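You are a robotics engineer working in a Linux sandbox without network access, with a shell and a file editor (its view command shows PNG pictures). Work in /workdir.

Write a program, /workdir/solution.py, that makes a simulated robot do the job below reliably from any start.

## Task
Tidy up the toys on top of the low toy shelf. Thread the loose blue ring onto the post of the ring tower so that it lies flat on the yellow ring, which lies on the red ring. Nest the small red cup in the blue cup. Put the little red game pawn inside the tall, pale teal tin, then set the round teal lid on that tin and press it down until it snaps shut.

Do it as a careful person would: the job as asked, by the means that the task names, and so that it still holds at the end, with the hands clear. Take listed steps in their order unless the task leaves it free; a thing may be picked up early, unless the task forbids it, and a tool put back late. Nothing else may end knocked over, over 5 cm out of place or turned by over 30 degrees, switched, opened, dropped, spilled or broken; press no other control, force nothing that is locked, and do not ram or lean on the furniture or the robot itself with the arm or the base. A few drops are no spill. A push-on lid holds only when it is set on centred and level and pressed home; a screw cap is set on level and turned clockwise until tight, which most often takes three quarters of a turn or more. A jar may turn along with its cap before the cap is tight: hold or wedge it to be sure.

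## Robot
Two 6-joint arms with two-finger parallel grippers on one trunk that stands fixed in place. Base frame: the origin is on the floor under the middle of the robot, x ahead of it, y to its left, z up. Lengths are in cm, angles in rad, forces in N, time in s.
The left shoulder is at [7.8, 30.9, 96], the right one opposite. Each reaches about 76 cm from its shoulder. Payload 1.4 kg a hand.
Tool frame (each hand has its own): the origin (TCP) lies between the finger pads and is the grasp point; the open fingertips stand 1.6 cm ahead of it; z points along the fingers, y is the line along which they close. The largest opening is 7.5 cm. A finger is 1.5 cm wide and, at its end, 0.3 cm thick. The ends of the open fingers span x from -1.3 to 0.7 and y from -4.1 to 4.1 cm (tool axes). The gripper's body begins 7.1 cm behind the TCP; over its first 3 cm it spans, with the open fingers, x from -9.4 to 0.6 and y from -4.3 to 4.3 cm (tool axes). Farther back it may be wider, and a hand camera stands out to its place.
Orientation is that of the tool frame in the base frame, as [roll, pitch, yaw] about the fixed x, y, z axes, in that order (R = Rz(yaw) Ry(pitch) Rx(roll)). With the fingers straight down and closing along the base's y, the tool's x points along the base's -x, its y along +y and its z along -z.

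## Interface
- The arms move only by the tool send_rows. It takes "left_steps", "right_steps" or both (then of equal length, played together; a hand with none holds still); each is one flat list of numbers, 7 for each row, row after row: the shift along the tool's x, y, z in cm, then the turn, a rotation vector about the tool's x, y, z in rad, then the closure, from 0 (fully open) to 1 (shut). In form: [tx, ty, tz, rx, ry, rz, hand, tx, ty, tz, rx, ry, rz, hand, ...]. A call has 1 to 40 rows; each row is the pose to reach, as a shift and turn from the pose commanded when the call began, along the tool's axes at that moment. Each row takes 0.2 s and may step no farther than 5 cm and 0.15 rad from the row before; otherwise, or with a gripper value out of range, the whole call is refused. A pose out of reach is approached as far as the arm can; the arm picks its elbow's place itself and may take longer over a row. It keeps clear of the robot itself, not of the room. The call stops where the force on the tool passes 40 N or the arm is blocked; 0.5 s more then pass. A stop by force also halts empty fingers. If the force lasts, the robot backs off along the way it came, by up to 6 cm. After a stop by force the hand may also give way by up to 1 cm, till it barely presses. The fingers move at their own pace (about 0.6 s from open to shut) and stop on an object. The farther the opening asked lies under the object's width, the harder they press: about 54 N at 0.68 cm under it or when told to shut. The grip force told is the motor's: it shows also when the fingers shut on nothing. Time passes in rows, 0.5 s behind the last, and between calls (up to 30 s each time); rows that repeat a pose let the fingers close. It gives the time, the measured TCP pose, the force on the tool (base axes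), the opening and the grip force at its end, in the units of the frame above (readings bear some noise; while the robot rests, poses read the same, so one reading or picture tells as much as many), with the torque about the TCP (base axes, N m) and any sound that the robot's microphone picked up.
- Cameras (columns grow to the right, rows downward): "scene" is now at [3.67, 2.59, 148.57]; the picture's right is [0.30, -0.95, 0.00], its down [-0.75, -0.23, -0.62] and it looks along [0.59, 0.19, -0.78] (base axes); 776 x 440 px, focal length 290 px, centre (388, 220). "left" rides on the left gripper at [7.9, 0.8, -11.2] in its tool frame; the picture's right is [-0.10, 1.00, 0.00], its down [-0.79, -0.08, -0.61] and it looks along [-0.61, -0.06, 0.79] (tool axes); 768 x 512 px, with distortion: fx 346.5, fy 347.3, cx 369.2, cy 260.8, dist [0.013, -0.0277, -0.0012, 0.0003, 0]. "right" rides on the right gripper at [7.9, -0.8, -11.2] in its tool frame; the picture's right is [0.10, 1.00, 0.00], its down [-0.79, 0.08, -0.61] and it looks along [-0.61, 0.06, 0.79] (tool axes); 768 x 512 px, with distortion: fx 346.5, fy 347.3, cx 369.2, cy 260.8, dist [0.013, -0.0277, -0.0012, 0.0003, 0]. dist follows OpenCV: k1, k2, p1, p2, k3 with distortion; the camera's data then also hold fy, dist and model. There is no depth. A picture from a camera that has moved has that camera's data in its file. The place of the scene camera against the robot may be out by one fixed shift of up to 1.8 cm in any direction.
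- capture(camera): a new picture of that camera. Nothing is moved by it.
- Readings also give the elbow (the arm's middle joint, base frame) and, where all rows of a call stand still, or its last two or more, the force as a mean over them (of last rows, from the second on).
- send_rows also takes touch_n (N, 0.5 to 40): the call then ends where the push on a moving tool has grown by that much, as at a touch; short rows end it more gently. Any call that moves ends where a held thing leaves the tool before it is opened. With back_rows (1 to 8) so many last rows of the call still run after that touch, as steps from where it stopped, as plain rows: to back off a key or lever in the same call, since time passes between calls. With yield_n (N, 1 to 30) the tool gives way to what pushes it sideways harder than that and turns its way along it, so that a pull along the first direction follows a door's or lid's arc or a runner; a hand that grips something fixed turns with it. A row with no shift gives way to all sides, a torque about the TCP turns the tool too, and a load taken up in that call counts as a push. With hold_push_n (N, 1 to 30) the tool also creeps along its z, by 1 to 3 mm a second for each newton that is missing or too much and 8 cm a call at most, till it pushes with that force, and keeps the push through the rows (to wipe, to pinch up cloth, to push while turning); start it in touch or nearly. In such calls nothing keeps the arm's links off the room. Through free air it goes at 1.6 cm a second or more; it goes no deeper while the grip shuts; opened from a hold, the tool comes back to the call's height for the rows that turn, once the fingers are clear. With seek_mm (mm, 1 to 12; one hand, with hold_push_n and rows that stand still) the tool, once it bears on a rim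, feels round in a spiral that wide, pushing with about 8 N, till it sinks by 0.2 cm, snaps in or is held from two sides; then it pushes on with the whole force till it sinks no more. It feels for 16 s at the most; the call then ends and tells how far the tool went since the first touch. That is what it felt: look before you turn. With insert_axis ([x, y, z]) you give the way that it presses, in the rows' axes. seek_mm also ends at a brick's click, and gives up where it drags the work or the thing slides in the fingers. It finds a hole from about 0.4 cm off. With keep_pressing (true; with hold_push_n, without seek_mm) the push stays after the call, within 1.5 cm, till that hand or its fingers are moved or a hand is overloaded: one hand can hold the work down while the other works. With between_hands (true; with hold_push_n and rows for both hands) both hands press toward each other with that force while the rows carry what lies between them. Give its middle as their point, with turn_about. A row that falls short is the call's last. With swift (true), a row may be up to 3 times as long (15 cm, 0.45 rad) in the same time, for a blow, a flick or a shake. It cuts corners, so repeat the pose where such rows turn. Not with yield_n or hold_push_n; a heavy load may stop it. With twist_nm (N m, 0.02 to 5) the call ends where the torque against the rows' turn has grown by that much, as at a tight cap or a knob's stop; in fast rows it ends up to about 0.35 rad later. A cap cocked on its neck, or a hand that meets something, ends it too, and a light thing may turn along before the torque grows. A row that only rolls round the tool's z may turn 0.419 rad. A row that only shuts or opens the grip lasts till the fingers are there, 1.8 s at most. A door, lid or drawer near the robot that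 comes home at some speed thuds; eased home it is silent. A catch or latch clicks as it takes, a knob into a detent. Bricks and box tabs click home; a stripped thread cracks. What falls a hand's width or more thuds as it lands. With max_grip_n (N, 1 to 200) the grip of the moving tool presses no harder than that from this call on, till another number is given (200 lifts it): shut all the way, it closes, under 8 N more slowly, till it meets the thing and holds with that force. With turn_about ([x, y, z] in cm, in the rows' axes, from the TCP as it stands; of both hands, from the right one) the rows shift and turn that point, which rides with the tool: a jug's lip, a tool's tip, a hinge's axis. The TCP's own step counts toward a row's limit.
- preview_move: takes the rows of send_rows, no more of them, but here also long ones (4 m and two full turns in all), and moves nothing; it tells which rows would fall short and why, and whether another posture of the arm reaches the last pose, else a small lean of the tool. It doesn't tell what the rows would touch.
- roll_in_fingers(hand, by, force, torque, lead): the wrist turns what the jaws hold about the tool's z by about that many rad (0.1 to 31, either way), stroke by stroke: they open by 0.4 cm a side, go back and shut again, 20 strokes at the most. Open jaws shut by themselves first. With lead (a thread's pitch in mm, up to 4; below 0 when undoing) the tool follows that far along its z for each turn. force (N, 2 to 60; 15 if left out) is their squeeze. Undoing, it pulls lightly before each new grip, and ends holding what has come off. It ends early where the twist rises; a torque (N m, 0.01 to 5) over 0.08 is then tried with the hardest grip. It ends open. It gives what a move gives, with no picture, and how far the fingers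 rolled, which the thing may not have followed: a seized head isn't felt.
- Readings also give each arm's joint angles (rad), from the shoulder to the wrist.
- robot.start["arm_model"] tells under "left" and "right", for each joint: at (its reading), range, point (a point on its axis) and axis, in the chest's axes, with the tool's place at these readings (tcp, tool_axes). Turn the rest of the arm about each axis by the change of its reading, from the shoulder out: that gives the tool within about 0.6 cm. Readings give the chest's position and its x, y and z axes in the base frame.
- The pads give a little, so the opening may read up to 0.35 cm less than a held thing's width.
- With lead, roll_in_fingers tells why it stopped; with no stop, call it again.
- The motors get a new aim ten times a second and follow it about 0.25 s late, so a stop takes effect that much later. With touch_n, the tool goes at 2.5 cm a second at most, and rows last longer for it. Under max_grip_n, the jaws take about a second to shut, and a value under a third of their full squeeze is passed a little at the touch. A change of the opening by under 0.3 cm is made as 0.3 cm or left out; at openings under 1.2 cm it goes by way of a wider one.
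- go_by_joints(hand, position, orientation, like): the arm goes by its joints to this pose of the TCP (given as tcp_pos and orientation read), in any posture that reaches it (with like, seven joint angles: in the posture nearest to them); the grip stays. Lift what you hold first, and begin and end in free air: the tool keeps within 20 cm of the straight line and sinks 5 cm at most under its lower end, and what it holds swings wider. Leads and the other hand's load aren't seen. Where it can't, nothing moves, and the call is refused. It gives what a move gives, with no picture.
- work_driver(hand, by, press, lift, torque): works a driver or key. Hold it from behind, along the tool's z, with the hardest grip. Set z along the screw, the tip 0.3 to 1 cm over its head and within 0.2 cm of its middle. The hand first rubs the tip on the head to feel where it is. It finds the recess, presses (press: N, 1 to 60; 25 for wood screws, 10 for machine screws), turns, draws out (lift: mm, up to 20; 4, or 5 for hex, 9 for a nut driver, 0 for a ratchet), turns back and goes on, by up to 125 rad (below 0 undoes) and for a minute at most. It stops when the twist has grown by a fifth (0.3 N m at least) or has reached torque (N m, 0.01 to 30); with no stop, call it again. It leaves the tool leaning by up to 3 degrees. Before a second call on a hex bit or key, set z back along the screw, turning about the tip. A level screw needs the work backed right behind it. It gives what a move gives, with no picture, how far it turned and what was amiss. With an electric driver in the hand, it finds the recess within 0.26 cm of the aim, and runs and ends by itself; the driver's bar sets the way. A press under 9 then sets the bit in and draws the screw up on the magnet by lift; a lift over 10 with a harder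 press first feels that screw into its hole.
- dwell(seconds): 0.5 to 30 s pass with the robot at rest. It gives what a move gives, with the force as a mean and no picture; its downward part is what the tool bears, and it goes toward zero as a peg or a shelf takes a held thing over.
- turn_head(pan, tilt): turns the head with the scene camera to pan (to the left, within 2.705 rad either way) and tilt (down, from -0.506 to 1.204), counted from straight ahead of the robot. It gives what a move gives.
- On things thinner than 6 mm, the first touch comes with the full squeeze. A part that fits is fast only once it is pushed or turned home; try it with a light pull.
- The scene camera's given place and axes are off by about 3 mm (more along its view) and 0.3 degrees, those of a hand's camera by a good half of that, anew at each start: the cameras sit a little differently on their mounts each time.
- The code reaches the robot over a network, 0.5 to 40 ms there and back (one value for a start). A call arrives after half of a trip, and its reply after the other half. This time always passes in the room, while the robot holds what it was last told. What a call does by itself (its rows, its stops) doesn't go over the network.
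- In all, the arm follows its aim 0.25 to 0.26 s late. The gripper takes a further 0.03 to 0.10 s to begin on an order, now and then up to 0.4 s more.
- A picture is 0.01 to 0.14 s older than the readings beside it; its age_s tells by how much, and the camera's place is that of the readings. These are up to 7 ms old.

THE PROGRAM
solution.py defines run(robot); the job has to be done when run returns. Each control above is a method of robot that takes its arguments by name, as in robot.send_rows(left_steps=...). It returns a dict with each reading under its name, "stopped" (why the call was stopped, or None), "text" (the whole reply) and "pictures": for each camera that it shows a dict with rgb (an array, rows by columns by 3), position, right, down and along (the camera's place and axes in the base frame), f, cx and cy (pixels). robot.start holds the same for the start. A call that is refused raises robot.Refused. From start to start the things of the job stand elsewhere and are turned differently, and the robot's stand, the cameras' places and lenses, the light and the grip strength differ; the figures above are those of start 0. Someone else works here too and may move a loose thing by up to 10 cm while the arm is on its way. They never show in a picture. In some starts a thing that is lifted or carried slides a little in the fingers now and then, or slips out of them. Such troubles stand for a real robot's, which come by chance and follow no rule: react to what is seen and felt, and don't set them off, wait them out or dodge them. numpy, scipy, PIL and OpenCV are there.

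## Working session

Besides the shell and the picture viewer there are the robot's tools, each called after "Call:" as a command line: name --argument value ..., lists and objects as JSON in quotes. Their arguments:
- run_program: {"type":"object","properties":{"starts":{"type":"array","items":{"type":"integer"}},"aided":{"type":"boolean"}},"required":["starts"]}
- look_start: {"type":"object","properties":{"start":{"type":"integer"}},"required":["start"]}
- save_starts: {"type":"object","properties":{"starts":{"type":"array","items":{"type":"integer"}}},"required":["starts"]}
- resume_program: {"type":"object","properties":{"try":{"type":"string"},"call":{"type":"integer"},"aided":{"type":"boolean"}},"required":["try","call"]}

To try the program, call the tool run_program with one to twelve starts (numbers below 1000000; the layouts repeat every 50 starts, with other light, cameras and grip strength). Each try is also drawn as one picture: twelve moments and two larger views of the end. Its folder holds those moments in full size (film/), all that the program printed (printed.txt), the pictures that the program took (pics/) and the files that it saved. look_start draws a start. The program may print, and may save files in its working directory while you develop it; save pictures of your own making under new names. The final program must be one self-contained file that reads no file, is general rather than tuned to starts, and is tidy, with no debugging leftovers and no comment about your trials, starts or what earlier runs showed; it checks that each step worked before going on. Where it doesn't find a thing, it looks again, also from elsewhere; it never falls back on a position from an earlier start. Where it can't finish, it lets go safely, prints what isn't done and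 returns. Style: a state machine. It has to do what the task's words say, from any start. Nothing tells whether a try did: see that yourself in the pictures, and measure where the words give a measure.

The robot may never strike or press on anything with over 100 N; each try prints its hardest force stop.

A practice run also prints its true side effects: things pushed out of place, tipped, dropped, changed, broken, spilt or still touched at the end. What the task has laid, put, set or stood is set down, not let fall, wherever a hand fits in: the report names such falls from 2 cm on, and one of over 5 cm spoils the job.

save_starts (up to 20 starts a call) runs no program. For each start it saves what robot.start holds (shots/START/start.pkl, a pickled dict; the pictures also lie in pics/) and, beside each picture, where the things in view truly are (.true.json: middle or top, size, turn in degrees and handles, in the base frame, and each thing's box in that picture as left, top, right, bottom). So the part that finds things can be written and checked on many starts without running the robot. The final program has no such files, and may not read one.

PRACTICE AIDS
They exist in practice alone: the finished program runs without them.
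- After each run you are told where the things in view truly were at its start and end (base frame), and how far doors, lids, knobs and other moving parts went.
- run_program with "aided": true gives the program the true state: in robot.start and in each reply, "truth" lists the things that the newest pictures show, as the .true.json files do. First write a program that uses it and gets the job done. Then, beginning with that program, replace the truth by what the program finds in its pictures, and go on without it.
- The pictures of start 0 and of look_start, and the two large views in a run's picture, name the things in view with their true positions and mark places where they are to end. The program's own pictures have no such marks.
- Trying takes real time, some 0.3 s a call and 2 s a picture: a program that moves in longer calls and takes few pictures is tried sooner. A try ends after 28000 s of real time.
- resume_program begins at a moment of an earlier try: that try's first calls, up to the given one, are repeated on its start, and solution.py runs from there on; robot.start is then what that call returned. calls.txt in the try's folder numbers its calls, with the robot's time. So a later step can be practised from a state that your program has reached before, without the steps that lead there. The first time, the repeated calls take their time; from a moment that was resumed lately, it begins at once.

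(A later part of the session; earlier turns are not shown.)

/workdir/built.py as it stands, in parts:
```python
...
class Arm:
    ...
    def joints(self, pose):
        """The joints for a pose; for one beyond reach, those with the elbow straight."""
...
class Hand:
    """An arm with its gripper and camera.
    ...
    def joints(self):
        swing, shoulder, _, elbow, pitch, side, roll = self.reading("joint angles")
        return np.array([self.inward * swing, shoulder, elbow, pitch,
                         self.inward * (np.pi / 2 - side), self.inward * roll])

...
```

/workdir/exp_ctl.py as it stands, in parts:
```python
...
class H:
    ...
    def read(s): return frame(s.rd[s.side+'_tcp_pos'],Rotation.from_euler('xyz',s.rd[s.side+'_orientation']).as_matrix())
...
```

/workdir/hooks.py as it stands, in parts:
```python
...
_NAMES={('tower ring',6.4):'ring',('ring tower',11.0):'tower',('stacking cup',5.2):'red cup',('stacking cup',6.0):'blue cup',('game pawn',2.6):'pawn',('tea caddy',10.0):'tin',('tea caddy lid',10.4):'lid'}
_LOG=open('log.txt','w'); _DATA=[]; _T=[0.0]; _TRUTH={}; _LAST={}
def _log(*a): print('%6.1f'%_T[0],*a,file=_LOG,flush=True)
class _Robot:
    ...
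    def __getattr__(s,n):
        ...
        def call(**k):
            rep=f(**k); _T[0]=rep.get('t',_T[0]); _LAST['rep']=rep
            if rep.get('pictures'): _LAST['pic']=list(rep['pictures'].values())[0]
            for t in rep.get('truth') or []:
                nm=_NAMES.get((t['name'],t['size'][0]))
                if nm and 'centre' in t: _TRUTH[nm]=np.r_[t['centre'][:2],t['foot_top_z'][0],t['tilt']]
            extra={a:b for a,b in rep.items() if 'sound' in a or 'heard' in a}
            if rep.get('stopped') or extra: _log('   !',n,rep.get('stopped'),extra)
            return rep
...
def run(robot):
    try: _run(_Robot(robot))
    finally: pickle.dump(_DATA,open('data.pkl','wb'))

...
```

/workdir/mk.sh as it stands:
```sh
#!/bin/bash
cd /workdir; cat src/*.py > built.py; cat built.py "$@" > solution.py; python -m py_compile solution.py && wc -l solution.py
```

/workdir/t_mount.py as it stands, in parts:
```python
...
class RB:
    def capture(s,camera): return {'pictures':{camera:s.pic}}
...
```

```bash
            self.park()
            return State.DONE
        self.job = left[0]
        if {self.job.thing, self.job.target} & set(self.missing()):
            return State.SEARCH
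        return State.INSPECT if self.shelf.is_at_target(self.job) else State.PLAN

    def search(self):
        """Looks for what the job lacks with the hands' cameras, from above each part of the shelf."""
        job, shelf = self.job, self.shelf
        for side in SEARCH_SIDES:
            self.go_and_see(Thing("pawn", frame([shelf.back - 11, side, SHELF_TOP])))
            shelf.search(self.view, self.missing(), sure=0.8)
            if job.thing in shelf.things and job.target in shelf.things:
                return State.CHOOSE
        self.setbacks[job] += 2
        raise Setback(f"not to be found: {', '.join(self.missing())}")

    def inspect(self):
        """Takes a close look at a thing that seems to be on its target already."""
        self.go_and_see(self.shelf.things[self.job.thing])
        return State.CHECK if self.is_met() else State.PLAN

    def plan(self):
        self.plan_made = plan_job(self.shelf, self.hands, self.job)
        self.use(self.plan_made.hand)
        return State.REACH

    def reach(self):
        """Brings the open fingers round the thing, looking at it on the way."""
        hand, name, way = self.hand, self.job.thing, way_back(self.pick_pose())
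        hand.set_fingers(self.job.opening)
        arrived = (self.travel(hand.joints_for(backed(self.pick_pose(), STAND_OFF)))
                   and self.line_up(lambda: backed(self.pick_pose(), RUN_UP), way, 0.6, name)
                   and self.line_up(self.pick_pose, way, 0.25, name))
        if not arrived:
            self.setbacks[self.job] += 0.5
        return State.GRASP if arrived else State.CHOOSE

    def grasp(self):
        """Shuts the fingers on the thing and lifts it."""
        hand, job = self.hand, self.job
        hand.set_fingers(0, job.force)
        self.check_grip()
        self.grip = inverse(hand.pose) @ self.shelf.things.pop(job.thing).pose
        self.grip[1, 3] = 0
        hand.sounds, self.pushes, self.lid_is_shut = "", 0, False
        self.rise()
        self.check_grip()
        self.look(job.thing)
        return State.CARRY

    def carry(self):
        """Takes the thing to above its target."""
        self.stance = self.planner.place_stance(self.job, self.grip)
        if self.stance.pose is None or self.stance.merit < -6:
            self.setbacks[self.job] += 1
            return State.SET_DOWN
        above = self.place_pose(self.job.rim + HOVER + RUN_UP)
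        if not self.travel(self.hand.joints_for(above)):
            return self.carry_anew()
        return State.SEAT if self.job is LID else State.LOWER

    def carry_anew(self):
        self.setbacks[self.job] += 0.5
        return State.CARRY if self.setbacks[self.job] < MOST_SETBACKS else State.SET_DOWN

    def lower(self):
        """Lines the thing up over the target's rim, and lowers it as far as the fingers can go."""
        hand, job = self.hand, self.job
        if not self.line_up(lambda: self.place_pose(job.rim + HOVER), UP, job.tolerance, job.thing, job.target):
            return self.carry_anew()
        for height in np.linspace(job.rim, self.stance.height, int((job.rim - self.stance.height) / 2.5) + 2)[1:]:
            hand.slide_to(self.place_pose(height), pace=0.5)
            if change_to(hand.pose, self.place_pose(height))[2] > 0.8:
                raise Setback(f"the {job.thing} does not go down")
        self.check_grip()
        if self.look(job.target):
            raise Setback("a toy has been moved")
        return State.RELEASE

    def seat(self):
        """Sets the lid on the middle of the rim, or a little beside it where it has not gone home there.

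        A tin that comes along when the lid is lifted off it is shut.
        """
        hand, job = self.hand, self.job
        if self.pushes == len(LID_SHIFTS):
            raise Setback("the lid does not snap shut")
        aside = tool_axes(0, self.stance.heading) @ [-LID_SHIFTS[self.pushes], 0, 0]
        for attempt in range(4):
            start = hand.pose
            hand.slide_to(self.place_pose(job.rim + RUN_UP))
            moved = self.look(job.thing)
            if (attempt or self.pushes) and not self.sees_into_tin():
                hand.slide_to(start, pace=0.4)
                self.lid_is_shut = True
                break
            if moved:
                return self.carry_anew()
            goal = shifted(self.place_pose(job.rim - 0.2), aside)
            hand.approach(goal, UP)
            if self.has_snapped() or length(change_to(goal, hand.pose)[:2]) < job.tolerance:
                break
        self.check_grip()
        return State.PRESS

    def press(self):
        """Pushes harder and harder till the lid has snapped or the arm can do no more, then eases off."""
        self.pushes += 1
        with suppress(Setback):
            for force in (6, 11, 15, 19, 23, 27):
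                if force < 15 or not self.has_snapped():
                    self.hand.push_down(force)
        self.hand.push_down(2)
        return State.RELEASE if self.has_snapped() else State.SEAT

    def release(self):
        """Opens the fingers and draws them away."""
        hand, job = self.hand, self.job
        clear = self.place_pose(job.rim + HOVER) if job is PAWN else shifted(hand.pose, 2.5 * UP)
        hand.set_fingers(job.release_opening)
        self.grip, self.shelf.things[job.thing] = None, self.shelf.seated(job)
        hand.slide_to(clear)
        hand.slide_to(backed(hand.pose, 4))
        if job is PAWN:
            self.look(job.target)
            self.shelf.search(self.view, [job.thing], sure=0.8)
        else:
            self.look(job.thing)
        return State.CHECK

    def check(self):
        """Ticks the job off if the thing is where it belongs."""
        if not self.is_met():
            raise Setback(f"the {self.job.thing} does not sit right on the {self.job.target}")
        self.shelf.join(self.job)
        self.done.add(self.job)
        return State.SURVEY

    def recover(self):
        """Gets the hand free after a setback, and takes stock of what it holds."""
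        hand, job = self.hand, self.job
        if job is None:
            return State.SURVEY
        hand.take(self.robot.dwell(seconds=1.0))
        if self.grip is not None and not self.holds():
            self.grip = None
            if self.is_over_target():
                self.shelf.things[job.thing] = self.shelf.seated(job)
        if self.grip is None:
            if hand.opening == 0:
                hand.set_fingers(job.release_opening)
            self.rise()
            return State.SURVEY
        if self.has_snapped():
            return State.RELEASE
        self.rise()
        if self.setbacks[job] % 3 >= 2 or self.setbacks[job] >= MOST_SETBACKS or self.pushes == len(LID_SHIFTS):
            return State.SET_DOWN
        self.go_and_see(self.shelf.things[job.target])
        return State.CARRY

    def set_down(self):
        """Sets the held thing on the shelf, to be taken anew. A fallen cup tips upright there."""
        hand, job = self.hand, self.job
        stance = self.planner.rest_stance(job, self.grip)
        if stance.pose is None:
            return State.GIVE_UP
        self.travel(hand.joints_for(backed(stance.pose, STAND_OFF)), watching=False)
        if self.look():
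            raise Setback("a toy has been moved")
        lowest = carry(stance.pose, self.load)[:, 2].min()
        hand.approach(shifted(stance.pose, UP * (SHELF_TOP - lowest)), way_back(stance.pose))
        foot = (hand.pose @ self.grip)[:2, 3]
        hand.set_fingers(job.opening)
        self.grip, self.shelf.things[job.thing] = None, Thing(job.thing, frame([*foot, SHELF_TOP]))
        hand.slide_to(backed(hand.pose, STAND_OFF))
        return State.SURVEY

    def give_up(self):
        """Lowers what the hand holds till it rests on something, lets go and draws the hand away."""
        hand = self.hand
        with suppress(Setback, self.robot.Refused):
            if self.grip is not None:
                way_down = SHELF_TOP - carry(hand.pose, self.load)[:, 2].min()
                hand.send([shifted(hand.aim, way_down * UP)], touch_n=10)
        with suppress(Setback, self.robot.Refused):
            self.grip = None
            hand.set_fingers(FULL_OPENING)
            hand.slide_to(backed(hand.pose, STAND_OFF))
            if self.shelf is not None:
                self.park()
        return State.DONE


def run(robot):
    Tidier(robot).run()
E
python - <<'E'
def sub(path, old, new, count=1):
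    s=open(path).read(); assert s.count(old)>=1, (path, old); open(path,'w').write(s.replace(old,new,count))
sub('src/d_shelf.py','''    def seated(self, job):''','''    def copies(self):
        return [replace(thing) for thing in self.things.values() if thing.name in TOYS]

    def seated(self, job):''')
sub('src/d_shelf.py','''        added = [Part(''','''        added = [] if job is PAWN else [Part(''')
sub('src/d_shelf.py','''for radius, height in part.profile])
                 for part in thing.parts if not part.is_opening]''','''for radius, height in part.profile])
                                        for part in thing.parts if not part.is_opening]''')
sub('src/f_hand.py','''        self.take(self.robot.go_by_joints(hand=self.side, position=place, orientation=angles,
                                          like=self.reading("joint angles")))''','''        with suppress(self.robot.Refused):
            self.take(self.robot.go_by_joints(hand=self.side, position=place, orientation=angles,
                                              like=self.reading("joint angles")))''')
# hooks
s=open('hooks.py').read()
s=s.replace("""if nm=='choose' and s.plan: _log('  plan',s.job.thing,s.plan.hand.side,'tilt %.0f head %.0f merit %.1f'%(np.degrees(np.arccos(-s.plan.grip[2,2])),np.degrees(s.plan.heading),s.plan.merit))""",
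"""if nm=='plan' and r is State.REACH: p=s.plan_made; _log('  plan',s.job.thing,p.hand.side,'tilt %.0f head %.0f merit %.1f'%(np.degrees(p.tilt),np.degrees(p.heading),p.merit))""")
s=s.replace("{n:t.place.round(1).tolist() for n,t in s.shelf.things.items()}","' '.join('%s%s%s%s'%(n,t.place[:2].round(1).tolist(),'T%.0f'%np.degrees(t.tilt) if t.tilt>0.1 else '','L%.1f'%(t.place[2]-70) if t.is_loose else '') for n,t in s.shelf.things.items())")
s=s.replace("'lean',np.degrees(th.axis[:2]).round(1)","'lean',np.degrees(th.axis[:2]).round(1),'T%.0f'%np.degrees(th.tilt),'L'*th.is_loose")
s=s[:s.index("_ph=Tidier.push_home")]+'''_ph=Tidier.press
def _press(s):
    if _TRUTH: _true(s,'set')
    return _ph(s)
Tidier.press=_press
'''
s=s.replace("[(p.look,p.profile) for p in t.parts]) for t in things]","[(p.look,p.profile) for p in t.parts]) for t in things],loose=[t.name for t in things if t.is_loose],back=s.shelf.back")
open('hooks.py','w').write(s)
s=open('summ.py').read()
s=s.replace("or 'PUT_BACK' in x","or x.startswith('SEAT -> State.CARRY') or x.startswith('SET_DOWN') or x.startswith('SEARCH') or x.startswith('INSPECT') or x.startswith('PRESS -> State.SEAT') or x.startswith('GIVE')")
open('summ.py','w').write(s)
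E
./mk.sh hooks.py; cat > t_plan.py <<'E'
from dev import *
import time,sys
np.set_printoptions(precision=1,suppress=True,linewidth=200)
class RB: pass
def world(s):
    T=shot_truth(s); rb=RB(); rb.start=shot(s); hands=[Hand(rb,k) for k in('left','right')]
    sh=Shelf.__new__(Shelf); sh.shapes=dict(SHAPES); sh.things={n:Thing(n,frame(p)) for n,p in T.items()}
    pl=[t['centre'] for c in('scene','left','right') for t in json.load(open(f'shots/{s}/pics/000_{c}.true.json'))['things'] if 'plant' in t['name']]
    sh.back=pl[0][0]+19.7 if pl else 75; sh.front=sh.back-31
    if pl: sh.things['plant']=Thing('plant',frame([pl[0][0]+3,pl[0][1]+1,70]))
    return sh,hands
if __name__=='__main__':
  for s in range(40):
    sh,hands=world(s); o=[]; t0=time.time()
    for job in JOBS:
        if job.thing not in sh.things or job.target not in sh.things: o.append('-'); continue
        try: p=plan_job(sh,hands,job)
        except Setback: o.append('NONE'); continue
        pl=Planner(sh,p.hand); pk=pl.pick_stance(job,p.tilt); st=pl.place_stance(job,pk.hold); th=sh.things[job.thing]
        a=pk.pose; b=st.pose
        if b is None: o.append('HANDOVER'); continue
        g=pl.gaps([p.hand.joints_for(a)],job.opening,near=job.thing)[0]
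        o.append('%s %2.0f m%.1f g%.1f l%.2f/%.2f'%(p.hand.side[0],np.degrees(np.arccos(-a[2,2])),p.merit,g,p.hand.leeway(a),p.hand.leeway(b))+(' t%2.0f f%.1f'%(np.degrees(np.arccos(-b[2,2])),st.height-job.seat) if job.wall else ''))
        sh.things.pop(job.thing)
    print(s,' | '.join(o),'%.1fs'%(time.time()-t0),flush=True)
E
python t_plan.py
```

```text
1709 solution.py
0 l 34 m7.3 g2.8 l1.18/0.83 | l 58 m5.6 g1.0 l0.39/0.98 t58 f0.0 | r 30 m3.6 g6.3 l1.23/0.45 t46 f5.8 | - 0.9s
1 l 34 m7.3 g4.8 l0.86/1.23 | l 46 m7.0 g1.9 l0.78/1.09 t46 f0.0 | r 22 m4.4 g2.8 l1.16/0.71 t42 f5.5 | r 42 m7.4 g3.9 l1.13/0.73 1.6s
2 l 34 m7.3 g4.8 l1.00/1.23 | l 50 m6.1 g1.2 l0.93/1.10 t50 f0.0 | r 38 m5.6 g6.1 l0.59/0.66 t34 f4.2 | - 1.0s
3 l 34 m7.3 g2.7 l0.85/1.29 | l 54 m6.1 g1.3 l0.94/1.08 t54 f0.0 | r 30 m5.1 g3.8 l0.89/0.61 t38 f4.9 | - 1.2s
4 l 34 m7.3 g4.8 l0.64/1.21 | l 34 m7.2 g5.2 l1.25/0.73 t34 f0.0 | r 22 m6.1 g4.8 l1.18/0.63 t30 f3.9 | - 1.2s
5 l 34 m7.3 g3.4 l1.01/0.98 | l 50 m6.9 g2.0 l0.56/0.82 t50 f0.0 | r 30 m5.1 g6.3 l1.03/0.58 t38 f4.9 | - 1.0s
6 l 34 m7.3 g4.8 l0.92/1.27 | l 50 m6.4 g1.5 l0.97/1.00 t50 f0.0 | r 26 m4.5 g2.0 l1.16/0.59 t42 f5.5 | - 1.1s
7 l 34 m7.3 g2.9 l1.21/1.30 | l 54 m6.5 g1.6 l0.89/0.92 t54 f0.0 | r 22 m5.7 g6.3 l0.98/0.56 t30 f3.9 | r 30 m7.5 g4.8 l1.13/0.55 0.9s
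8 l 34 m7.3 g4.8 l0.53/1.06 | l 26 m7.4 g2.1 l1.12/0.68 t26 f0.0 | r 38 m5.6 g5.2 l0.41/0.63 t34 f4.2 | r 30 m7.5 g5.4 l1.22/0.45 1.0s
9 l 34 m7.3 g4.8 l0.75/1.24 | l 38 m7.2 g2.1 l0.71/1.25 t38 f0.0 | r 30 m4.1 g6.3 l0.74/0.58 t46 f5.8 | - 1.3s
10 l 34 m7.3 g4.8 l1.19/0.90 | l 58 m3.6 g0.5 l0.21/0.98 t58 f0.0 | r 22 m3.5 g6.3 l1.03/0.50 t50 f6.5 | - 1.4s
11 l 30 m7.1 g2.3 l1.04/1.30 | l 42 m7.0 g2.1 l0.49/1.23 t42 f0.0 | r 22 m5.7 g6.3 l0.79/0.56 t30 f3.9 | r 30 m7.5 g4.9 l1.16/0.55 1.1s
12 l 34 m7.3 g3.7 l0.78/1.29 | l 54 m6.3 g1.4 l0.98/0.73 t54 f0.0 | l 30 m4.1 g6.3 l0.86/0.59 t46 f5.8 | - 1.3s
13 l 34 m7.3 g2.2 l1.20/1.04 | l 30 m7.2 g2.0 l0.47/1.15 t30 f0.0 | r 22 m6.1 g6.3 l0.70/1.05 t30 f3.9 | r 30 m7.5 g5.7 l1.12/1.01 1.1s
14 l 34 m7.3 g4.8 l1.06/0.80 | r 58 m5.3 g1.0 l0.30/0.66 t58 f0.0 | r 30 m4.1 g4.3 l1.23/0.54 t46 f5.8 | - 0.8s
15 l 34 m7.2 g2.0 l1.19/1.14 | l 58 m4.8 g0.6 l1.00/0.43 t58 f0.0 | r 22 m5.8 g2.2 l1.17/0.94 t30 f3.9 | r 30 m7.5 g5.3 l1.22/0.93 1.5s
16 l 34 m7.3 g4.8 l0.80/1.02 | l 30 m7.4 g2.0 l0.44/1.18 t30 f0.0 | r 30 m6.2 g2.5 l0.89/0.65 t18 f3.8 | r 30 m7.5 g5.7 l1.12/0.99 1.0s
17 l 34 m7.3 g4.8 l0.83/1.30 | l 30 m7.4 g2.3 l1.07/1.25 t30 f0.0 | r 30 m4.1 g6.3 l0.80/0.60 t46 f5.8 | - 1.2s
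18 l 34 m7.3 g4.8 l0.96/1.27 | l 54 m6.8 g2.1 l0.94/1.02 t54 f0.0 | r 22 m6.1 g4.5 l1.01/0.82 t30 f3.9 | r 30 m7.5 g3.6 l1.09/0.80 1.1s
19 l 34 m7.3 g2.2 l1.04/0.97 | l 46 m6.9 g2.3 l0.52/1.08 t46 f0.0 | r 26 m3.2 g6.3 l1.06/0.49 t54 f6.8 | - 1.4s
20 l 34 m7.3 g2.3 l0.92/0.95 | l 34 m7.2 g2.4 l0.79/1.10 t34 f0.0 | r 22 m5.5 g5.8 l0.84/0.87 t30 f3.9 | r 34 m7.5 g2.8 l1.05/1.00 1.5s
21 l 34 m7.3 g4.8 l0.63/1.09 | l 26 m7.3 g2.4 l0.98/0.78 t26 f0.0 | r 22 m6.1 g2.0 l1.00/0.70 t30 f3.9 | r 30 m7.5 g5.1 l1.20/0.69 1.1s
22 l 34 m7.3 g4.8 l0.65/0.91 | r 30 m7.4 g4.3 l0.56/1.13 t30 f0.0 | r 22 m6.1 g6.3 l1.15/0.66 t30 f3.9 | r 30 m7.5 g4.4 l1.18/0.65 1.2s
23 l 34 m7.3 g4.8 l1.05/0.84 | - | r 26 m3.2 g6.3 l1.07/0.50 t50 f6.8 | - 1.3s
24 l 34 m7.3 g3.8 l1.06/1.20 | l 54 m6.2 g1.3 l0.79/0.94 t54 f0.0 | r 34 m4.8 g2.3 l1.24/0.70 t38 f4.9 | - 1.1s
25 l 34 m7.3 g2.3 l1.15/1.23 | l 22 m7.5 g2.7 l0.56/0.92 t22 f0.0 | r 26 m3.5 g2.8 l1.05/0.61 t50 f6.4 | - 1.5s
26 l 34 m7.3 g4.8 l0.99/1.14 | l 26 m7.3 g3.4 l0.91/0.74 t26 f0.0 | r 22 m6.1 g6.3 l0.77/0.67 t30 f3.9 | r 30 m7.5 g3.1 l1.17/0.66 1.2s
27 l 34 m7.3 g4.8 l0.95/1.15 | l 26 m7.5 g2.6 l0.90/1.00 t26 f0.0 | r 22 m6.1 g6.3 l0.78/0.66 t30 f3.9 | r 30 m7.5 g3.1 l1.17/0.65 1.2s
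28 l 34 m7.3 g2.8 l1.07/1.16 | l 22 m7.5 g3.5 l0.70/1.11 t22 f0.0 | r 30 m5.1 g4.6 l1.16/0.60 t38 f4.9 | r 34 m7.5 g4.0 l1.17/0.40 1.3s
29 l 34 m7.3 g4.8 l1.08/1.04 | l 54 m5.9 g1.4 l0.29/0.92 t54 f0.0 | r 30 m4.1 g6.3 l1.20/0.51 t46 f5.8 | - 0.8s
30 l 34 m7.3 g4.1 l0.58/0.82 | l 26 m7.1 g2.1 l0.61/1.04 t26 f0.0 | r 18 m6.3 g3.6 l0.98/0.67 t22 f3.6 | r 34 m7.5 g2.0 l1.04/1.03 1.1s
31 l 34 m7.3 g4.0 l0.82/1.29 | l 38 m7.2 g2.2 l0.74/1.10 t38 f0.0 | r 30 m4.9 g6.3 l1.08/0.55 t38 f4.9 | - 0.9s
32 l 34 m7.3 g4.8 l0.65/1.26 | l 50 m5.8 g1.0 l0.94/1.04 t50 f0.0 | r 22 m6.1 g3.8 l1.16/0.61 t30 f3.9 | - 0.8s
33 l 34 m7.3 g4.8 l1.15/1.20 | l 30 m7.4 g2.5 l0.53/0.69 t30 f0.0 | r 30 m4.1 g6.3 l0.89/0.55 t46 f5.8 | r 46 m7.3 g2.9 l1.10/0.57 1.4s
34 l 34 m7.3 g4.8 l0.86/1.22 | l 42 m7.1 g2.0 l0.78/1.07 t42 f0.0 | r 18 m4.3 g6.3 l1.24/0.63 t42 f5.5 | r 46 m7.3 g2.9 l1.10/0.80 1.3s
35 l 34 m7.3 g4.8 l0.98/1.13 | l 58 m5.0 g0.7 l0.61/0.70 t58 f0.0 | r 26 m3.5 g6.3 l1.14/0.59 t50 f6.4 | - 0.9s
36 l 34 m7.3 g2.7 l1.13/1.24 | l 26 m7.3 g2.3 l0.41/0.95 t26 f0.0 | r 22 m5.5 g6.3 l0.65/0.93 t30 f3.9 | r 34 m7.5 g3.5 l1.20/1.05 1.5s
37 l 34 m7.3 g4.8 l0.72/1.30 | l 46 m7.0 g2.1 l0.96/1.02 t46 f0.0 | r 30 m4.1 g6.3 l0.78/0.61 t46 f5.8 | - 1.2s
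38 l 34 m7.3 g4.8 l0.84/1.21 | l 26 m7.5 g2.0 l0.95/1.03 t26 f0.0 | r 22 m6.1 g4.6 l1.04/0.77 t30 f3.9 | r 30 m7.5 g5.3 l1.16/0.75 1.1s
39 l 34 m7.3 g4.8 l0.98/0.94 | l 54 m6.3 g1.5 l0.67/1.04 t54 f0.0 | r 26 m3.5 g6.3 l1.25/0.51 t50 f6.4 | - 1.2s
```

Call:
run_program --starts '[0,9,10,17,19,35]' --aided true

```text
start 0: the program ran to its end; ended at 278 s after 184 calls; force stops 0; side effects: none; picture: runs/017_start0/film.png
truly, at the start (base frame, cm): tower ring middle [52.3, 12.2, 70.9], turned -80.0 degrees; tower ring middle [62.8, 17.0, 74.3], turned 180.0 degrees; stacking cup middle [69.2, -1.3, 72.0], turned 103.0 degrees; stacking cup top [54.8, -8.8, 70.5], turned -52.0 degrees; game pawn middle [55.1, -30.3, 72.1], turned -174.0 degrees; tea caddy middle [68.8, -12.5, 76.4], turned 83.0 degrees; leafy plant middle [55.3, 49.8, 85.2], turned 180.0 degrees; stacking cup middle [54.8, -8.8, 72.1], turned -52.0 degrees
truly, at the end (base frame, cm): tower ring middle [62.8, 16.9, 76.1], turned -71.0 degrees; tower ring middle [62.8, 17.0, 74.3], turned 180.0 degrees; stacking cup middle [54.9, -8.9, 73.2], turned 87.0 degrees; stacking cup top [54.9, -8.9, 70.5], turned -52.0 degrees; game pawn middle [71.6, -11.7, 72.5], turned -156.0 degrees; tea caddy middle [68.8, -12.4, 76.4], turned 83.0 degrees
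CARRY: the tin does not show where it should be
CARRY: the tower does not show where it should be
SET_DOWN: the right arm was stopped: stopped in row 18 (right hand): the arm was blocked; the commanded pose is now the measured one
Done: thread the blue ring onto the post
Done: nest the red cup in the blue cup
Done: put the pawn in the tin
Done: press the lid onto the tin

start 9: the program ran to its end; ended at 238 s after 155 calls; force stops 0; side effects: none; picture: runs/017_start9/film.png
truly, at the start (base frame, cm): tower ring middle [41.7, 14.2, 70.9], turned 56.0 degrees; tower ring middle [57.9, 27.0, 74.3], turned 180.0 degrees; stacking cup middle [63.9, 10.9, 72.0], turned -15.0 degrees; stacking cup top [48.9, 1.9, 70.5], turned -101.0 degrees; game pawn middle [39.7, -14.3, 72.1], turned 84.0 degrees; tea caddy middle [63.9, -3.0, 76.4], turned 180.0 degrees; leafy plant middle [50.3, 59.8, 85.2], turned 180.0 degrees; stacking cup middle [48.9, 1.9, 72.1], turned -101.0 degrees
truly, at the end (base frame, cm): tower ring middle [57.7, 27.1, 76.1], turned 77.0 degrees; tower ring middle [57.9, 27.0, 74.3], turned 180.0 degrees; stacking cup middle [49.2, 1.7, 72.9], turned -44.0 degrees; stacking cup top [49.2, 1.7, 70.5], turned -100.0 degrees; game pawn middle [66.9, -3.4, 72.5], turned 59.0 degrees; tea caddy middle [63.8, -3.3, 76.4], turned -180.0 degrees; leafy plant middle [50.3, 59.8, 85.2], turned 180.0 degrees
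Done: thread the blue ring onto the post
Done: nest the red cup in the blue cup
Done: put the pawn in the tin
Done: press the lid onto the tin

start 10: the program ran to its end; ended at 250 s after 159 calls; force stops 0; side effects: none; picture: runs/017_start10/film.png
truly, at the start (base frame, cm): tower ring middle [47.1, 3.4, 70.9], turned 168.0 degrees; tower ring middle [62.8, 22.0, 74.3], turned 180.0 degrees; stacking cup middle [69.9, 1.8, 72.0], turned 65.0 degrees; stacking cup top [59.8, 5.7, 70.5], turned 91.0 degrees; game pawn middle [49.8, -4.5, 72.1], turned -30.0 degrees; tea caddy middle [68.8, -8.0, 76.4], turned 180.0 degrees; stacking cup middle [59.8, 5.7, 72.1], turned 91.0 degrees; tower ring middle [62.8, 22.0, 72.5], turned 180.0 degrees; ring tower middle [62.8, 22.0, 76.0], turned 180.0 degrees
truly, at the end (base frame, cm): tower ring middle [62.8, 22.0, 76.1], turned -179.0 degrees; tower ring middle [62.8, 22.0, 74.3], turned 180.0 degrees; stacking cup middle [60.0, 5.6, 72.9], turned 79.0 degrees; stacking cup top [60.0, 5.6, 70.5], turned 90.0 degrees; game pawn middle [71.4, -6.9, 72.5], turned -30.0 degrees; tea caddy middle [69.0, -7.9, 76.4], turned -180.0 degrees
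Done: thread the blue ring onto the post
Done: nest the red cup in the blue cup
Done: put the pawn in the tin
Done: press the lid onto the tin

start 17: the program ran to its end; ended at 228 s after 144 calls; force stops 0; side effects: none; picture: runs/017_start17/film.png
truly, at the start (base frame, cm): tower ring middle [42.6, 11.9, 70.9], turned 165.0 degrees; tower ring middle [56.1, 27.0, 74.3], turned 180.0 degrees; stacking cup middle [56.9, 13.5, 72.0], turned 13.0 degrees; stacking cup top [44.1, -1.3, 70.5], turned -16.0 degrees; game pawn middle [41.6, -15.4, 72.1], turned -39.0 degrees; tea caddy middle [62.7, -0.4, 76.4], turned 3.0 degrees; stacking cup middle [44.1, -1.3, 72.1], turned -16.0 degrees; leafy plant middle [50.3, 59.8, 85.2], turned 180.0 degrees
truly, at the end (base frame, cm): tower ring middle [56.0, 27.0, 76.1], turned -172.0 degrees; tower ring middle [56.1, 27.0, 74.3], turned 180.0 degrees; stacking cup middle [44.1, -1.3, 72.9], turned -5.0 degrees; stacking cup top [44.1, -1.3, 70.5], turned -16.0 degrees; tea caddy middle [62.8, -0.4, 76.4], turned 3.0 degrees
Done: thread the blue ring onto the post
Done: nest the red cup in the blue cup
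Done: put the pawn in the tin
Done: press the lid onto the tin

start 19: the program ran to its end; ended at 330 s after 204 calls; force stops 0; side effects: none; picture: runs/017_start19/film.png
truly, at the start (base frame, cm): tower ring middle [49.6, 18.1, 70.9], turned -81.0 degrees; tower ring middle [62.4, 27.0, 74.3], turned 180.0 degrees; stacking cup middle [66.3, 6.9, 72.0], turned 16.0 degrees; stacking cup top [51.6, 8.5, 70.5], turned 8.0 degrees; game pawn middle [44.8, -13.3, 72.1], turned 29.0 degrees; tea caddy middle [68.4, -3.0, 76.4], turned 180.0 degrees; leafy plant middle [55.3, 59.8, 85.2], turned 180.0 degrees; stacking cup middle [51.6, 8.5, 72.1], turned 8.0 degrees
truly, at the end (base frame, cm): tower ring middle [62.2, 27.0, 76.1], turned -69.0 degrees; tower ring middle [62.4, 27.0, 74.3], turned 180.0 degrees; stacking cup middle [51.9, 8.6, 72.9], turned 43.0 degrees; stacking cup top [51.9, 8.6, 70.5], turned 9.0 degrees; game pawn middle [71.2, -1.6, 72.5], turned 23.0 degrees; tea caddy middle [68.4, -2.9, 76.4], turned 180.0 degrees
LOWER: the pawn does not go down
LOWER: the hand does not come into line with the tin
Done: thread the blue ring onto the post
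Done: nest the red cup in the blue cup
Done: put the pawn in the tin
Done: press the lid onto the tin

start 35: the program ran to its end; ended at 297 s after 192 calls; force stops 0; side effects: none; picture: runs/017_start35/film.png
truly, at the start (base frame, cm): tower ring middle [50.6, -4.3, 70.9], turned 50.0 degrees; tower ring middle [58.0, 14.6, 74.3], turned 180.0 degrees; stacking cup middle [68.6, 2.5, 72.0], turned 78.0 degrees; stacking cup top [57.6, -14.3, 70.5], turned 61.0 degrees; game pawn middle [49.7, -31.2, 72.1], turned -104.0 degrees; tea caddy middle [68.2, -8.8, 76.4], turned 88.0 degrees; stacking cup middle [57.6, -14.3, 72.1], turned 61.0 degrees; tower ring middle [58.0, 14.6, 72.5], turned 180.0 degrees; ring tower middle [58.0, 14.6, 76.0], turned 180.0 degrees
truly, at the end (base frame, cm): tower ring middle [57.8, 14.7, 76.1], turned 78.0 degrees; tower ring middle [58.0, 14.6, 74.3], turned 180.0 degrees; stacking cup middle [58.0, -14.6, 72.9], turned 49.0 degrees; stacking cup top [57.9, -14.6, 70.5], turned 60.0 degrees; game pawn middle [72.0, -7.5, 72.5], turned -83.0 degrees; tea caddy middle [69.0, -8.8, 76.4], turned 89.0 degrees; leafy plant middle [55.3, 49.8, 85.2], turned 180.0 degrees
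Done: thread the blue ring onto the post
Done: nest the red cup in the blue cup
Done: put the pawn in the tin
Done: press the lid onto the tin
```

```bash
cd /workdir; python summ.py 017; awk '/CARRY -> the tin does not show/{print NR}' runs/017_start0/log.txt; grep -n "" runs/017_start0/log.txt | awk -F: -v n=$(awk '/CARRY -> the tin does not show/{print NR}' runs/017_start0/log.txt) '$1>n-12 && $1<n+32' | cut -c1-200
```

```text
017_start0 done 4 looks 58 [ring l34] [red l58] [pawn r26] ~157.8LOWER ~159.5CARRY [lid r50] <211.9 CARRY -> the tin does not show where it should be> <223.2 CARRY -> the tower does not show where it should be> !233.4  stopped in row 18 (right hand): the arm was blocked; the commanded p <234.2 SET_DOWN -> the right arm was stopped: stopped in row 18 (right hand): the arm was blocked> !258.6    'snap'} 
017_start9 done 4 looks 48 [ring l34] [red l46] [pawn r26] [lid r50] !223.4  stopped in row 6 (right hand): the arm was blocked; the commanded po 
017_start10 done 4 looks 52 [ring l34] ~47.3REACH [ring l34] [red l54] [pawn r26] [lid r50] !235.5    'snap'} 
017_start17 done 4 looks 46 [ring l34] [red l30] [pawn l30] [lid r46] !212.2    'snap'} 
017_start19 done 4 looks 64 [ring l34] [red l50] [pawn r26] <163.2 LOWER -> the pawn does not go down> <189.4 LOWER -> the hand does not come into line with the tin> ~205.8SET_D [pawn r26] [lid r50] !319.6    'snap'} 
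017_start35 done 4 looks 59 [ring l34] ~48.6REACH [ring l34] [red l58] [pawn r26] [lid r46] !256.3  stopped in row 6 (right hand): the arm was blocked; the commanded po ~258.8PRESS !282.5  stopped in row 6 (right hand): the arm was blocked; the commanded po 
224
213: 204.4        rel [ -4.49 -14.47   3.18] lean [ 0.4 -0.2] T0  grip [2.02 0.01 2.21] true [ -4.4 -14.5   3.1   1. ]
214: 204.4 GRASP -> State.CARRY
215: 207.2     swing right [ 64.83 -27.3   88.51] miss [-0.24 -0.02 -0.43] w 2.4
216: 207.2   look 45 right d [-0.02 -0.03 -0.02] [-0.1 -0.1 -0. ] tin:141/165
217: 207.2        rel [ -4.82 -14.58  15.52] lean [ 1.2 -0. ] T1  grip [2.03 0.03 2.22] true [ -4.7 -14.5  15.3   2. ]
218: 210.2     swing right [ 66.22 -13.81  92.87] miss [-0.29 -0.12 -0.72] w 2.4
219: 210.2   look 46 right d [-0.1  -0.13 -0.09] [-0.2 -0.1  0.2] tin:99/110 tower:36/40
220: 210.2        rel [-3.58 -1.26 19.8 ] lean [1.1 0.3] T1  grip [2.02 0.02 2.24] true [-3.4 -1.2 19.5  2. ]
221: 211.9     swing right [ 69.05 -13.1   88.17] miss [-0.38 -0.08 -1.33] w 2.4
222: 211.9   look 47 right d [0.07 0.06 0.  ] [ 0. -0.  0.] tin:4/84
223: 211.9        rel [-0.65 -0.43 15.18] lean [1.6 0.6] T2  grip [2.   0.02 2.27] true [ 0.1 -0.2 16.7  0. ]
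224: 211.9 CARRY -> the tin does not show where it should be
225: 211.9   stance merit 3.6 head 15 height 12.8
226: 215.1     slide miss [-0.5  -0.27 -1.62] [-0.6  2.4 -0.1] F [-7.6, -2.2, -1.9] w 2.4
227: 216.6     swing right [ 66.6  -13.94  91.07] miss [-0.34 -0.15  0.  ] w 2.4
228: 218.6     swing right [ 60.04 -15.42  88.45] miss [-1.03 -0.36 -1.5 ] w 2.4
229: 218.6   look 48 right d [-0.53 -0.26 -0.8 ] [-0.2  0.9  0.1] tin:73/80 tower:159/172 blue cup:40/67
230: 218.6        rel [-11.13  -3.19  14.7 ] lean [18.3  4.7] T19  grip [2.01 0.04 2.26] true [-10.4  -2.9  12.8  20. ]
231: 218.6 RECOVER -> State.CARRY
232: 220.2     swing right [ 59.52 -15.82  90.92] miss [ 0.01 -0.14 -0.78] w 2.4
233: 220.2   look 49 right d [0.41 0.2  0.55] [ 0.5 -0.5 -0.1] tin:45/63 tower:158/171 blue cup:8/17
234: 220.2        rel [-10.33  -3.02  18.52] lean [18.4  4.3] T19  grip [2.   0.04 2.26] true [-9.9 -2.8 16.8 20. ]
235: 223.2     swing right [ 67.75 -13.12  83.85] miss [-2.21 -0.59 -6.31] w 2.4
236: 223.2   look 50 right d [-0.02  0.01  0.08] [-0. -0. -0.] tin:16/127 tower:0/25
237: 223.2        rel [-1.94 -0.38 10.84] lean [8.3 1.7] T8  grip [1.99 0.03 2.28] true [ 1.1  0.4 18.6  3. ]
238: 223.2 CARRY -> the tower does not show where it should be
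239: 223.2   stance merit 2.9 head 15 height 12.8
240: 227.1     slide miss [-1.19 -0.43 -2.49] [-0.9  2.6 -0.1] F [3.5, 1.0, 0.5] w 2.4
241: 227.1 RECOVER -> State.SET_DOWN
242: 228.8     swing right [ 65.73 -13.89  92.14] miss [ 0.2  -0.06  1.73] w 2.4
243: 233.4    ! send_rows stopped in row 18 (right hand): the arm was blocked; the commanded pose is now the measured one {}
244: 234.2     swing right [46.9  -0.66 85.42] miss [-2.33 -1.69 -3.52] w 2.4
245: 234.2 SET_DOWN -> the right arm was stopped: stopped in row 18 (right hand): the arm was blocked; the commanded pose is now the measured one
246: 237.6     slide miss [-0.09 -0.01 -0.21] [-0.1  0.3  0.1] F [2.1, 1.2, -3.2] w 2.4
247: 241.5     swing right [ 60.37 -15.04  89.45] miss [-0.28 -0.09 -0.62] w 2.4
248: 241.5   look 51 right d [ 0.01 -0.11  0.26] [-0.1 -0.4 -0.1] tin:51/67 tower:163/177
249: 241.5        rel [-9.69 -2.52 16.73] lean [15.3  4. ] T16  grip [1.99 0.04 2.27] true [-9.2 -2.3 15.1 17. ]
250: 241.5 RECOVER -> State.CARRY
251: 244.1     swing right [ 69.3  -12.67  89.17] miss [ 0.05  0.18 -0.4 ] w 2.4
252: 244.1   look 52 right d [0.09 0.03 0.04] [-0.   0.   0.1] tin:3/78
253: 244.1        rel [ 0.05  0.17 16.18] lean [0.1 0.1] T0  grip [1.99 0.02 2.29] true [ 0.4  0.4 17.7  2. ]
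254: 244.1 CARRY -> State.SEAT
255: 244.1   stance merit 3.5 head 15 height 12.8
```

```bash
cd /workdir; grep -n "" runs/017_start19/log.txt | awk -F: -v n=$(awk '/pawn does not go down/{print NR}' runs/017_start19/log.txt) '$1>n-16 && $1<n+50' | cut -c1-180
```

```text
146: 150.3   look 30 right d [-0.13 -0.04 -0.02] [-0.  -0.  -0.1] tower:81/96 tin:31/38 blue cup:49/56 lid:62/66
147: 150.3        rel [-24.87 -10.56  15.98] lean [0.9 0.3] T1  grip [1.6  0.01 4.16] true [-24.5 -10.6  15.8   1. ]
148: 155.4     swing right [68.94 -3.53 91.11] miss [ 0.32 -0.03  0.15] w 1.3
149: 155.4   look 31 right d [-0.03  0.01 -0.39] [-0.  0.  0.] tower:20/23 tin:63/75
150: 155.4        rel [ 2.46  0.99 17.02] lean [-24.8 -10.3] T28  grip [1.6  0.01 4.17] true [ 1.7  0.7 16.2 28. ]
151: 155.4 CARRY -> State.LOWER
152: 155.4   stance merit -0.3 head 23 height 7.0
153: 157.2     slide miss [-0.23 -0.11 -1.05] [-0.4  0.8 -0. ] F [6.9, 3.0, -0.7] w 1.3
154: 157.2   look 32 right d [ 0.01  0.07 -0.1 ] [-0.1  0.2 -0.1] tower:28/39 tin:111/125
155: 157.2        rel [ 2.04  0.89 13.17] lean [-23.5  -9.8] T26  grip [1.61 0.01 4.17] true [ 1.3  0.6 12.5 26. ]
156: 159.5     slide miss [0.14 0.04 0.59] [ 0. -0.  0.] F [-8.9, -3.9, -0.9] w 1.3
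157: 161.2     slide miss [-0.03  0.12 -0.32] [-0.3  0.7  0.1] F [8.1, 4.2, -0.9] w 1.3
158: 161.2   look 33 right d [0.02 0.   0.09] [ 0.1 -0.1  0. ] tower:26/35 tin:112/124
159: 161.2        rel [ 2.34  1.14 14.12] lean [-23.8 -10.3] T27  grip [1.6  0.01 4.18] true [ 1.6  0.8 13.4 27. ]
160: 163.2     slide miss [0.14 0.05 0.92] [0.1 0.  0. ] F [-1.0, -0.4, 1.0] w 1.3
161: 163.2 LOWER -> the pawn does not go down
162: 166.8     slide miss [0.16 0.07 1.08] [ 0.2 -0.4 -0. ] F [-9.2, -4.0, -1.4] w 1.3
163: 169.6     swing right [59.74 -7.31 89.48] miss [-0.41 -0.14 -0.48] w 1.3
164: 169.6   look 34 right d [-0.1   0.02  0.18] [-0.1 -0.1 -0. ] tower:121/154 tin:117/135 blue cup:43/53 lid:23/24
165: 169.6        rel [-8.32 -3.37 15.31] lean [-6.4 -2.8] T7  grip [1.59 0.02 4.18] true [-8.2 -3.5 15.   7. ]
166: 169.6 RECOVER -> State.CARRY
167: 172.4     swing right [69.   -3.41 90.  ] miss [ 0.07  0.09 -0.93] w 1.3
168: 172.4   look 35 right d [ 0.05  0.04 -0.17] [0.  0.1 0. ] tower:27/32 tin:75/84
169: 172.4        rel [ 2.56  1.16 16.09] lean [-24.2 -10.3] T27  grip [1.59 0.02 4.18] true [ 1.8  0.9 15.3 27. ]
170: 172.4 CARRY -> State.LOWER
171: 172.4   stance merit -0.4 head 23 height 7.0
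172: 174.1     slide miss [-0.02  0.07 -0.49] [-0.2  0.5 -0.1] F [11.3, 5.8, -0.4] w 1.3
173: 174.1   look 36 right d [0.   0.02 0.02] [-0.1 -0.1  0. ] tower:26/35 tin:112/123
174: 174.1        rel [ 2.35  1.06 13.87] lean [-24.1 -10.2] T27  grip [1.6  0.01 4.19] true [ 1.6  0.7 13.2 27. ]
175: 176.1     slide miss [0.12 0.01 1.23] [ 0.2 -0.6 -0.2] F [-2.7, -0.4, -1.9] w 1.3
176: 178.0     slide miss [-0.06  0.07 -0.25] [-0.2  0.4 -0. ] F [6.1, 2.8, 0.5] w 1.3
177: 178.0   look 37 right d [-0.   -0.04 -0.06] [-0.  0.  0.] tower:26/35 tin:114/124
178: 178.0        rel [ 2.25  0.98 14.03] lean [-24.1 -10.3] T27  grip [1.6  0.01 4.19] true [ 1.5  0.7 13.3 27. ]
179: 180.1     slide miss [ 0.08 -0.07  0.71] [ 0.1 -0.3 -0.2] F [-4.8, -2.1, -2.1] w 1.3
180: 181.8     slide miss [-0.21  0.1  -0.76] [-0.4  0.9  0.1] F [10.6, 5.0, -1.2] w 1.3
181: 181.8   look 38 right d [ 0.07 -0.04  0.06] [ 0.   0.  -0.1] tower:26/36 tin:113/123
182: 181.8        rel [ 2.21  0.96 13.61] lean [-23.7 -10.2] T27  grip [1.6  0.01 4.2 ] true [ 1.5  0.6 12.9 27. ]
183: 184.0     slide miss [ 0.17 -0.1   1.15] [ 0.3 -0.5  0.1] F [-6.3, -2.4, -0.9] w 1.3
184: 185.9     slide miss [0.27 0.02 0.59] [ 0.1 -0.3  0. ] F [1.5, 0.8, 1.7] w 1.3
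185: 185.9   look 39 right d [-0.06  0.02 -0.07] [-0.1 -0.   0. ] tower:23/30 tin:100/118
186: 185.9        rel [ 2.56  1.1  14.9 ] lean [-24.8 -10.7] T28  grip [1.59 0.02 4.2 ] true [ 1.8  0.8 14.2 28. ]
187: 187.7     slide miss [-0.03 -0.14  0.34] [-0.1  0.  -0. ] F [-3.6, -2.0, -1.7] w 1.3
188: 189.4     slide miss [-0.3  -0.26 -1.08] [-0.6  1.2 -0. ] F [7.8, 3.5, -0.4] w 1.3
189: 189.4   look 40 right d [-0.02  0.04 -0.01] [0.1 0.1 0. ] tower:31/44 tin:109/125
190: 189.4        rel [ 1.96  0.83 13.2 ] lean [-23.3 -10.1] T26  grip [1.6  0.02 4.2 ] true [ 1.2  0.5 12.5 26. ]
191: 189.4 LOWER -> the hand does not come into line with the tin
192: 193.0     slide miss [ 0.   -0.01  0.19] [-0.1  0.3  0.2] F [-4.1, -2.1, 0.3] w 1.3
193: 193.0 RECOVER -> State.SET_DOWN
194: 196.9     swing right [49.56 -7.04 90.12] miss [-0.22 -0.01 -0.32] w 1.3
195: 199.1     swing right [49.67 -6.89 81.21] miss [-0.03 -0.01 -0.09] w 1.3
196: 199.1   look 41 right d [ 0.03 -0.15  0.2 ] [-0.  -0.2 -0.2] tower:92/110 tin:38/44 blue cup:69/77 lid:96/109
197: 199.1        rel [-18.66  -3.3    6.96] lean [0.2 0.1] T0  grip [1.59 0.02 4.2 ] true [-18.5  -3.5   6.9   0. ]
198: 201.9     slide miss [0.19 0.09 0.01] [-0.1 -0.3 -0.1] F [-2.7, -2.4, 1.7] w 1.3
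199: 203.0     fingers (3.8,) 3.8 0.1
200: 205.8     slide miss [-0.14 -0.13 -0.21] [-0.2  0.4  0. ] F [3.5, 2.5, -1.8] w 3.8
201: 205.8 SET_DOWN -> State.SURVEY
202: 207.3     swing right [47.31 -8.05 87.77] miss [-0.28 -0.1   0.06] w 3.8
203: 213.2     swing right [ 21.46 -40.38 104.41] miss [-0.04  0.15  0.11] w 3.8
204: 214.2   head plant[59.5, 60.2] tower[63.1, 26.7] tin[68.7, -3.6] blue cup[52.3, 8.2] lid[65.7, -17.5] pawn[51.7, -5.9]
205: 214.2 SURVEY -> State.CHOOSE
206: 214.2 CHOOSE -> State.PLAN
207: 214.2 PLAN -> State.REACH
208: 214.2   plan pawn right tilt 26 head 28 merit 3.2
209: 216.4     fingers (3.8,) 3.8 0.1
210: 222.3     swing right [47.83 -8.17 87.58] miss [ 0.05 -0.03 -0.15] w 3.8
```

```bash
cd /workdir; awk '$0 ~ / (21[0-9]|22[0-4])\.[0-9]/' runs/017_start0/calls.txt | cut -c1-200 | head -20; head -5 runs/017_start0/calls.txt | cut -c1-200;  awk '$0 ~ / (15[3-9]|16[0-4])\.[0-9]/' runs/017_start19/calls.txt | cut -c1-200 | head
```

```text
136 210.2 s send_rows
137 210.2 s capture
138 211.9 s send_rows
139 212.0 s capture
140 213.7 s dwell
141 215.1 s send_rows
142 216.6 s send_rows
143 218.6 s send_rows
144 218.6 s capture
145 220.2 s send_rows
146 220.2 s capture
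147 223.2 s send_rows
148 223.2 s capture
1 0.8 s go_by_joints
2 3.0 s send_rows
3 4.4 s send_rows
4 5.1 s go_by_joints
5 7.6 s send_rows
96 155.4 s send_rows
97 155.4 s capture
98 157.2 s send_rows
99 157.2 s capture
100 159.5 s send_rows
101 161.2 s send_rows
102 161.2 s capture
103 163.2 s send_rows
104 164.7 s dwell
```

```bash
cd /workdir; cat > solution.py <<'E'
import numpy as np
def run(robot):
    np.set_printoptions(precision=3,suppress=True,linewidth=200)
    r=robot.start
    print(r['t'],np.array(r['right_joint angles']),r['right_tcp_pos'])
    for i in range(60):
        r=robot.capture(camera='right')
        if i==0: print(r.keys())
        if 'right_joint angles' in r: print(r['t'],np.array(r['right_joint angles']),r['right_tcp_pos'],r['right_ft_force'])
        else: break
        import time; time.sleep(0.05)
        if i>22: break
    for i in range(6):
        r=robot.dwell(seconds=0.5); print('dwell',r['t'],np.array(r['right_joint angles']),r['right_tcp_pos'])
E
```

```text
(no output)
```

Call:
resume_program --try "017_start0" --call 147 --aided true

```text
start 0: the program ran to its end; ended at 229 s after 7 calls; force stops 0; side effects: tea caddy lid is still touched; picture: runs/018_start0/film.png
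truly, at the start (base frame, cm): tower ring middle [52.3, 12.2, 70.9], turned -80.0 degrees; tower ring middle [62.8, 17.0, 74.3], turned 180.0 degrees; stacking cup middle [69.2, -1.3, 72.0], turned 103.0 degrees; stacking cup top [54.8, -8.8, 70.5], turned -52.0 degrees; game pawn middle [55.1, -30.3, 72.1], turned -174.0 degrees; tea caddy middle [68.8, -12.5, 76.4], turned 83.0 degrees; leafy plant middle [55.3, 49.8, 85.2], turned 180.0 degrees; stacking cup middle [54.8, -8.8, 72.1], turned -52.0 degrees
truly, at the end (base frame, cm): tower ring middle [62.8, 16.9, 76.1], turned -71.0 degrees; tower ring middle [62.8, 17.0, 74.3], turned 180.0 degrees; stacking cup middle [54.9, -8.9, 73.2], turned 87.0 degrees; stacking cup top [54.9, -8.9, 70.5], turned -52.0 degrees; game pawn middle [71.6, -11.8, 72.5], turned -156.0 degrees; tea caddy middle [68.7, -12.6, 76.4], turned 83.0 degrees; tea caddy lid middle [66.8, -13.1, 84.6], turned -168.0 degrees; stacking cup middle [54.9, -8.9, 72.1], turned -52.0 degrees; tower ring middle [62.8, 17.0, 72.5], turned 180.0 degrees; ring tower middle [62.8, 17.0, 76.0], turned 180.0 degrees; yellow paint bottle middle [52.3, -14.5, 45.3], turned -91.0 degrees
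223.2 [ 0.258  1.363  0.     0.312  0.833  1.543 -0.04 ] [67.33, -13.55, 82.83]
dict_keys(['stopped', 'text', 'taken', 'truth', 'pictures'])
dwell 224.2 [ 0.258  1.363  0.     0.312  0.799  1.543 -0.04 ] [68.03, -13.38, 83.27]
dwell 225.2 [ 0.258  1.351  0.     0.304  0.768  1.543 -0.04 ] [68.98, -13.1, 84.72]
dwell 226.2 [ 0.258  1.346  0.     0.309  0.752  1.545 -0.04 ] [69.27, -13.04, 85.08]
dwell 227.2 [ 0.258  1.344  0.     0.309  0.752  1.545 -0.04 ] [69.27, -13.05, 85.08]
dwell 228.2 [ 0.258  1.344  0.     0.309  0.752  1.545 -0.04 ] [69.26, -13.05, 85.08]
dwell 229.2 [ 0.258  1.344  0.     0.309  0.752  1.545 -0.04 ] [69.26, -13.05, 85.08]
```

```bash
cd /workdir; python - <<'E'
s=open('hooks.py').read()
s=s.replace("""            if rep.get('pictures'):""","""            _CALLS.append((n,k,{a:b for a,b in rep.items() if a not in('pictures','truth')},_LAST.get('aim')))
            if rep.get('pictures'):""")
s=s.replace("_DATA=[];","_DATA=[]; _CALLS=[];")
s=s.replace("finally: pickle.dump(_DATA,open('data.pkl','wb'))","finally: pickle.dump(_DATA,open('data.pkl','wb')); pickle.dump(_CALLS,open('calls.pkl','wb'))")
s+='''
_send=Hand.send
def _send2(s,poses,**k):
    _LAST['aim']=(s.side,s.aim,poses[-1],s.arm.joints(poses[-1]),s.joints); return _send(s,poses,**k)
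Hand.send=_send2
'''
open('hooks.py','w').write(s)
E
./mk.sh hooks.py
```

```text
1715 solution.py
```

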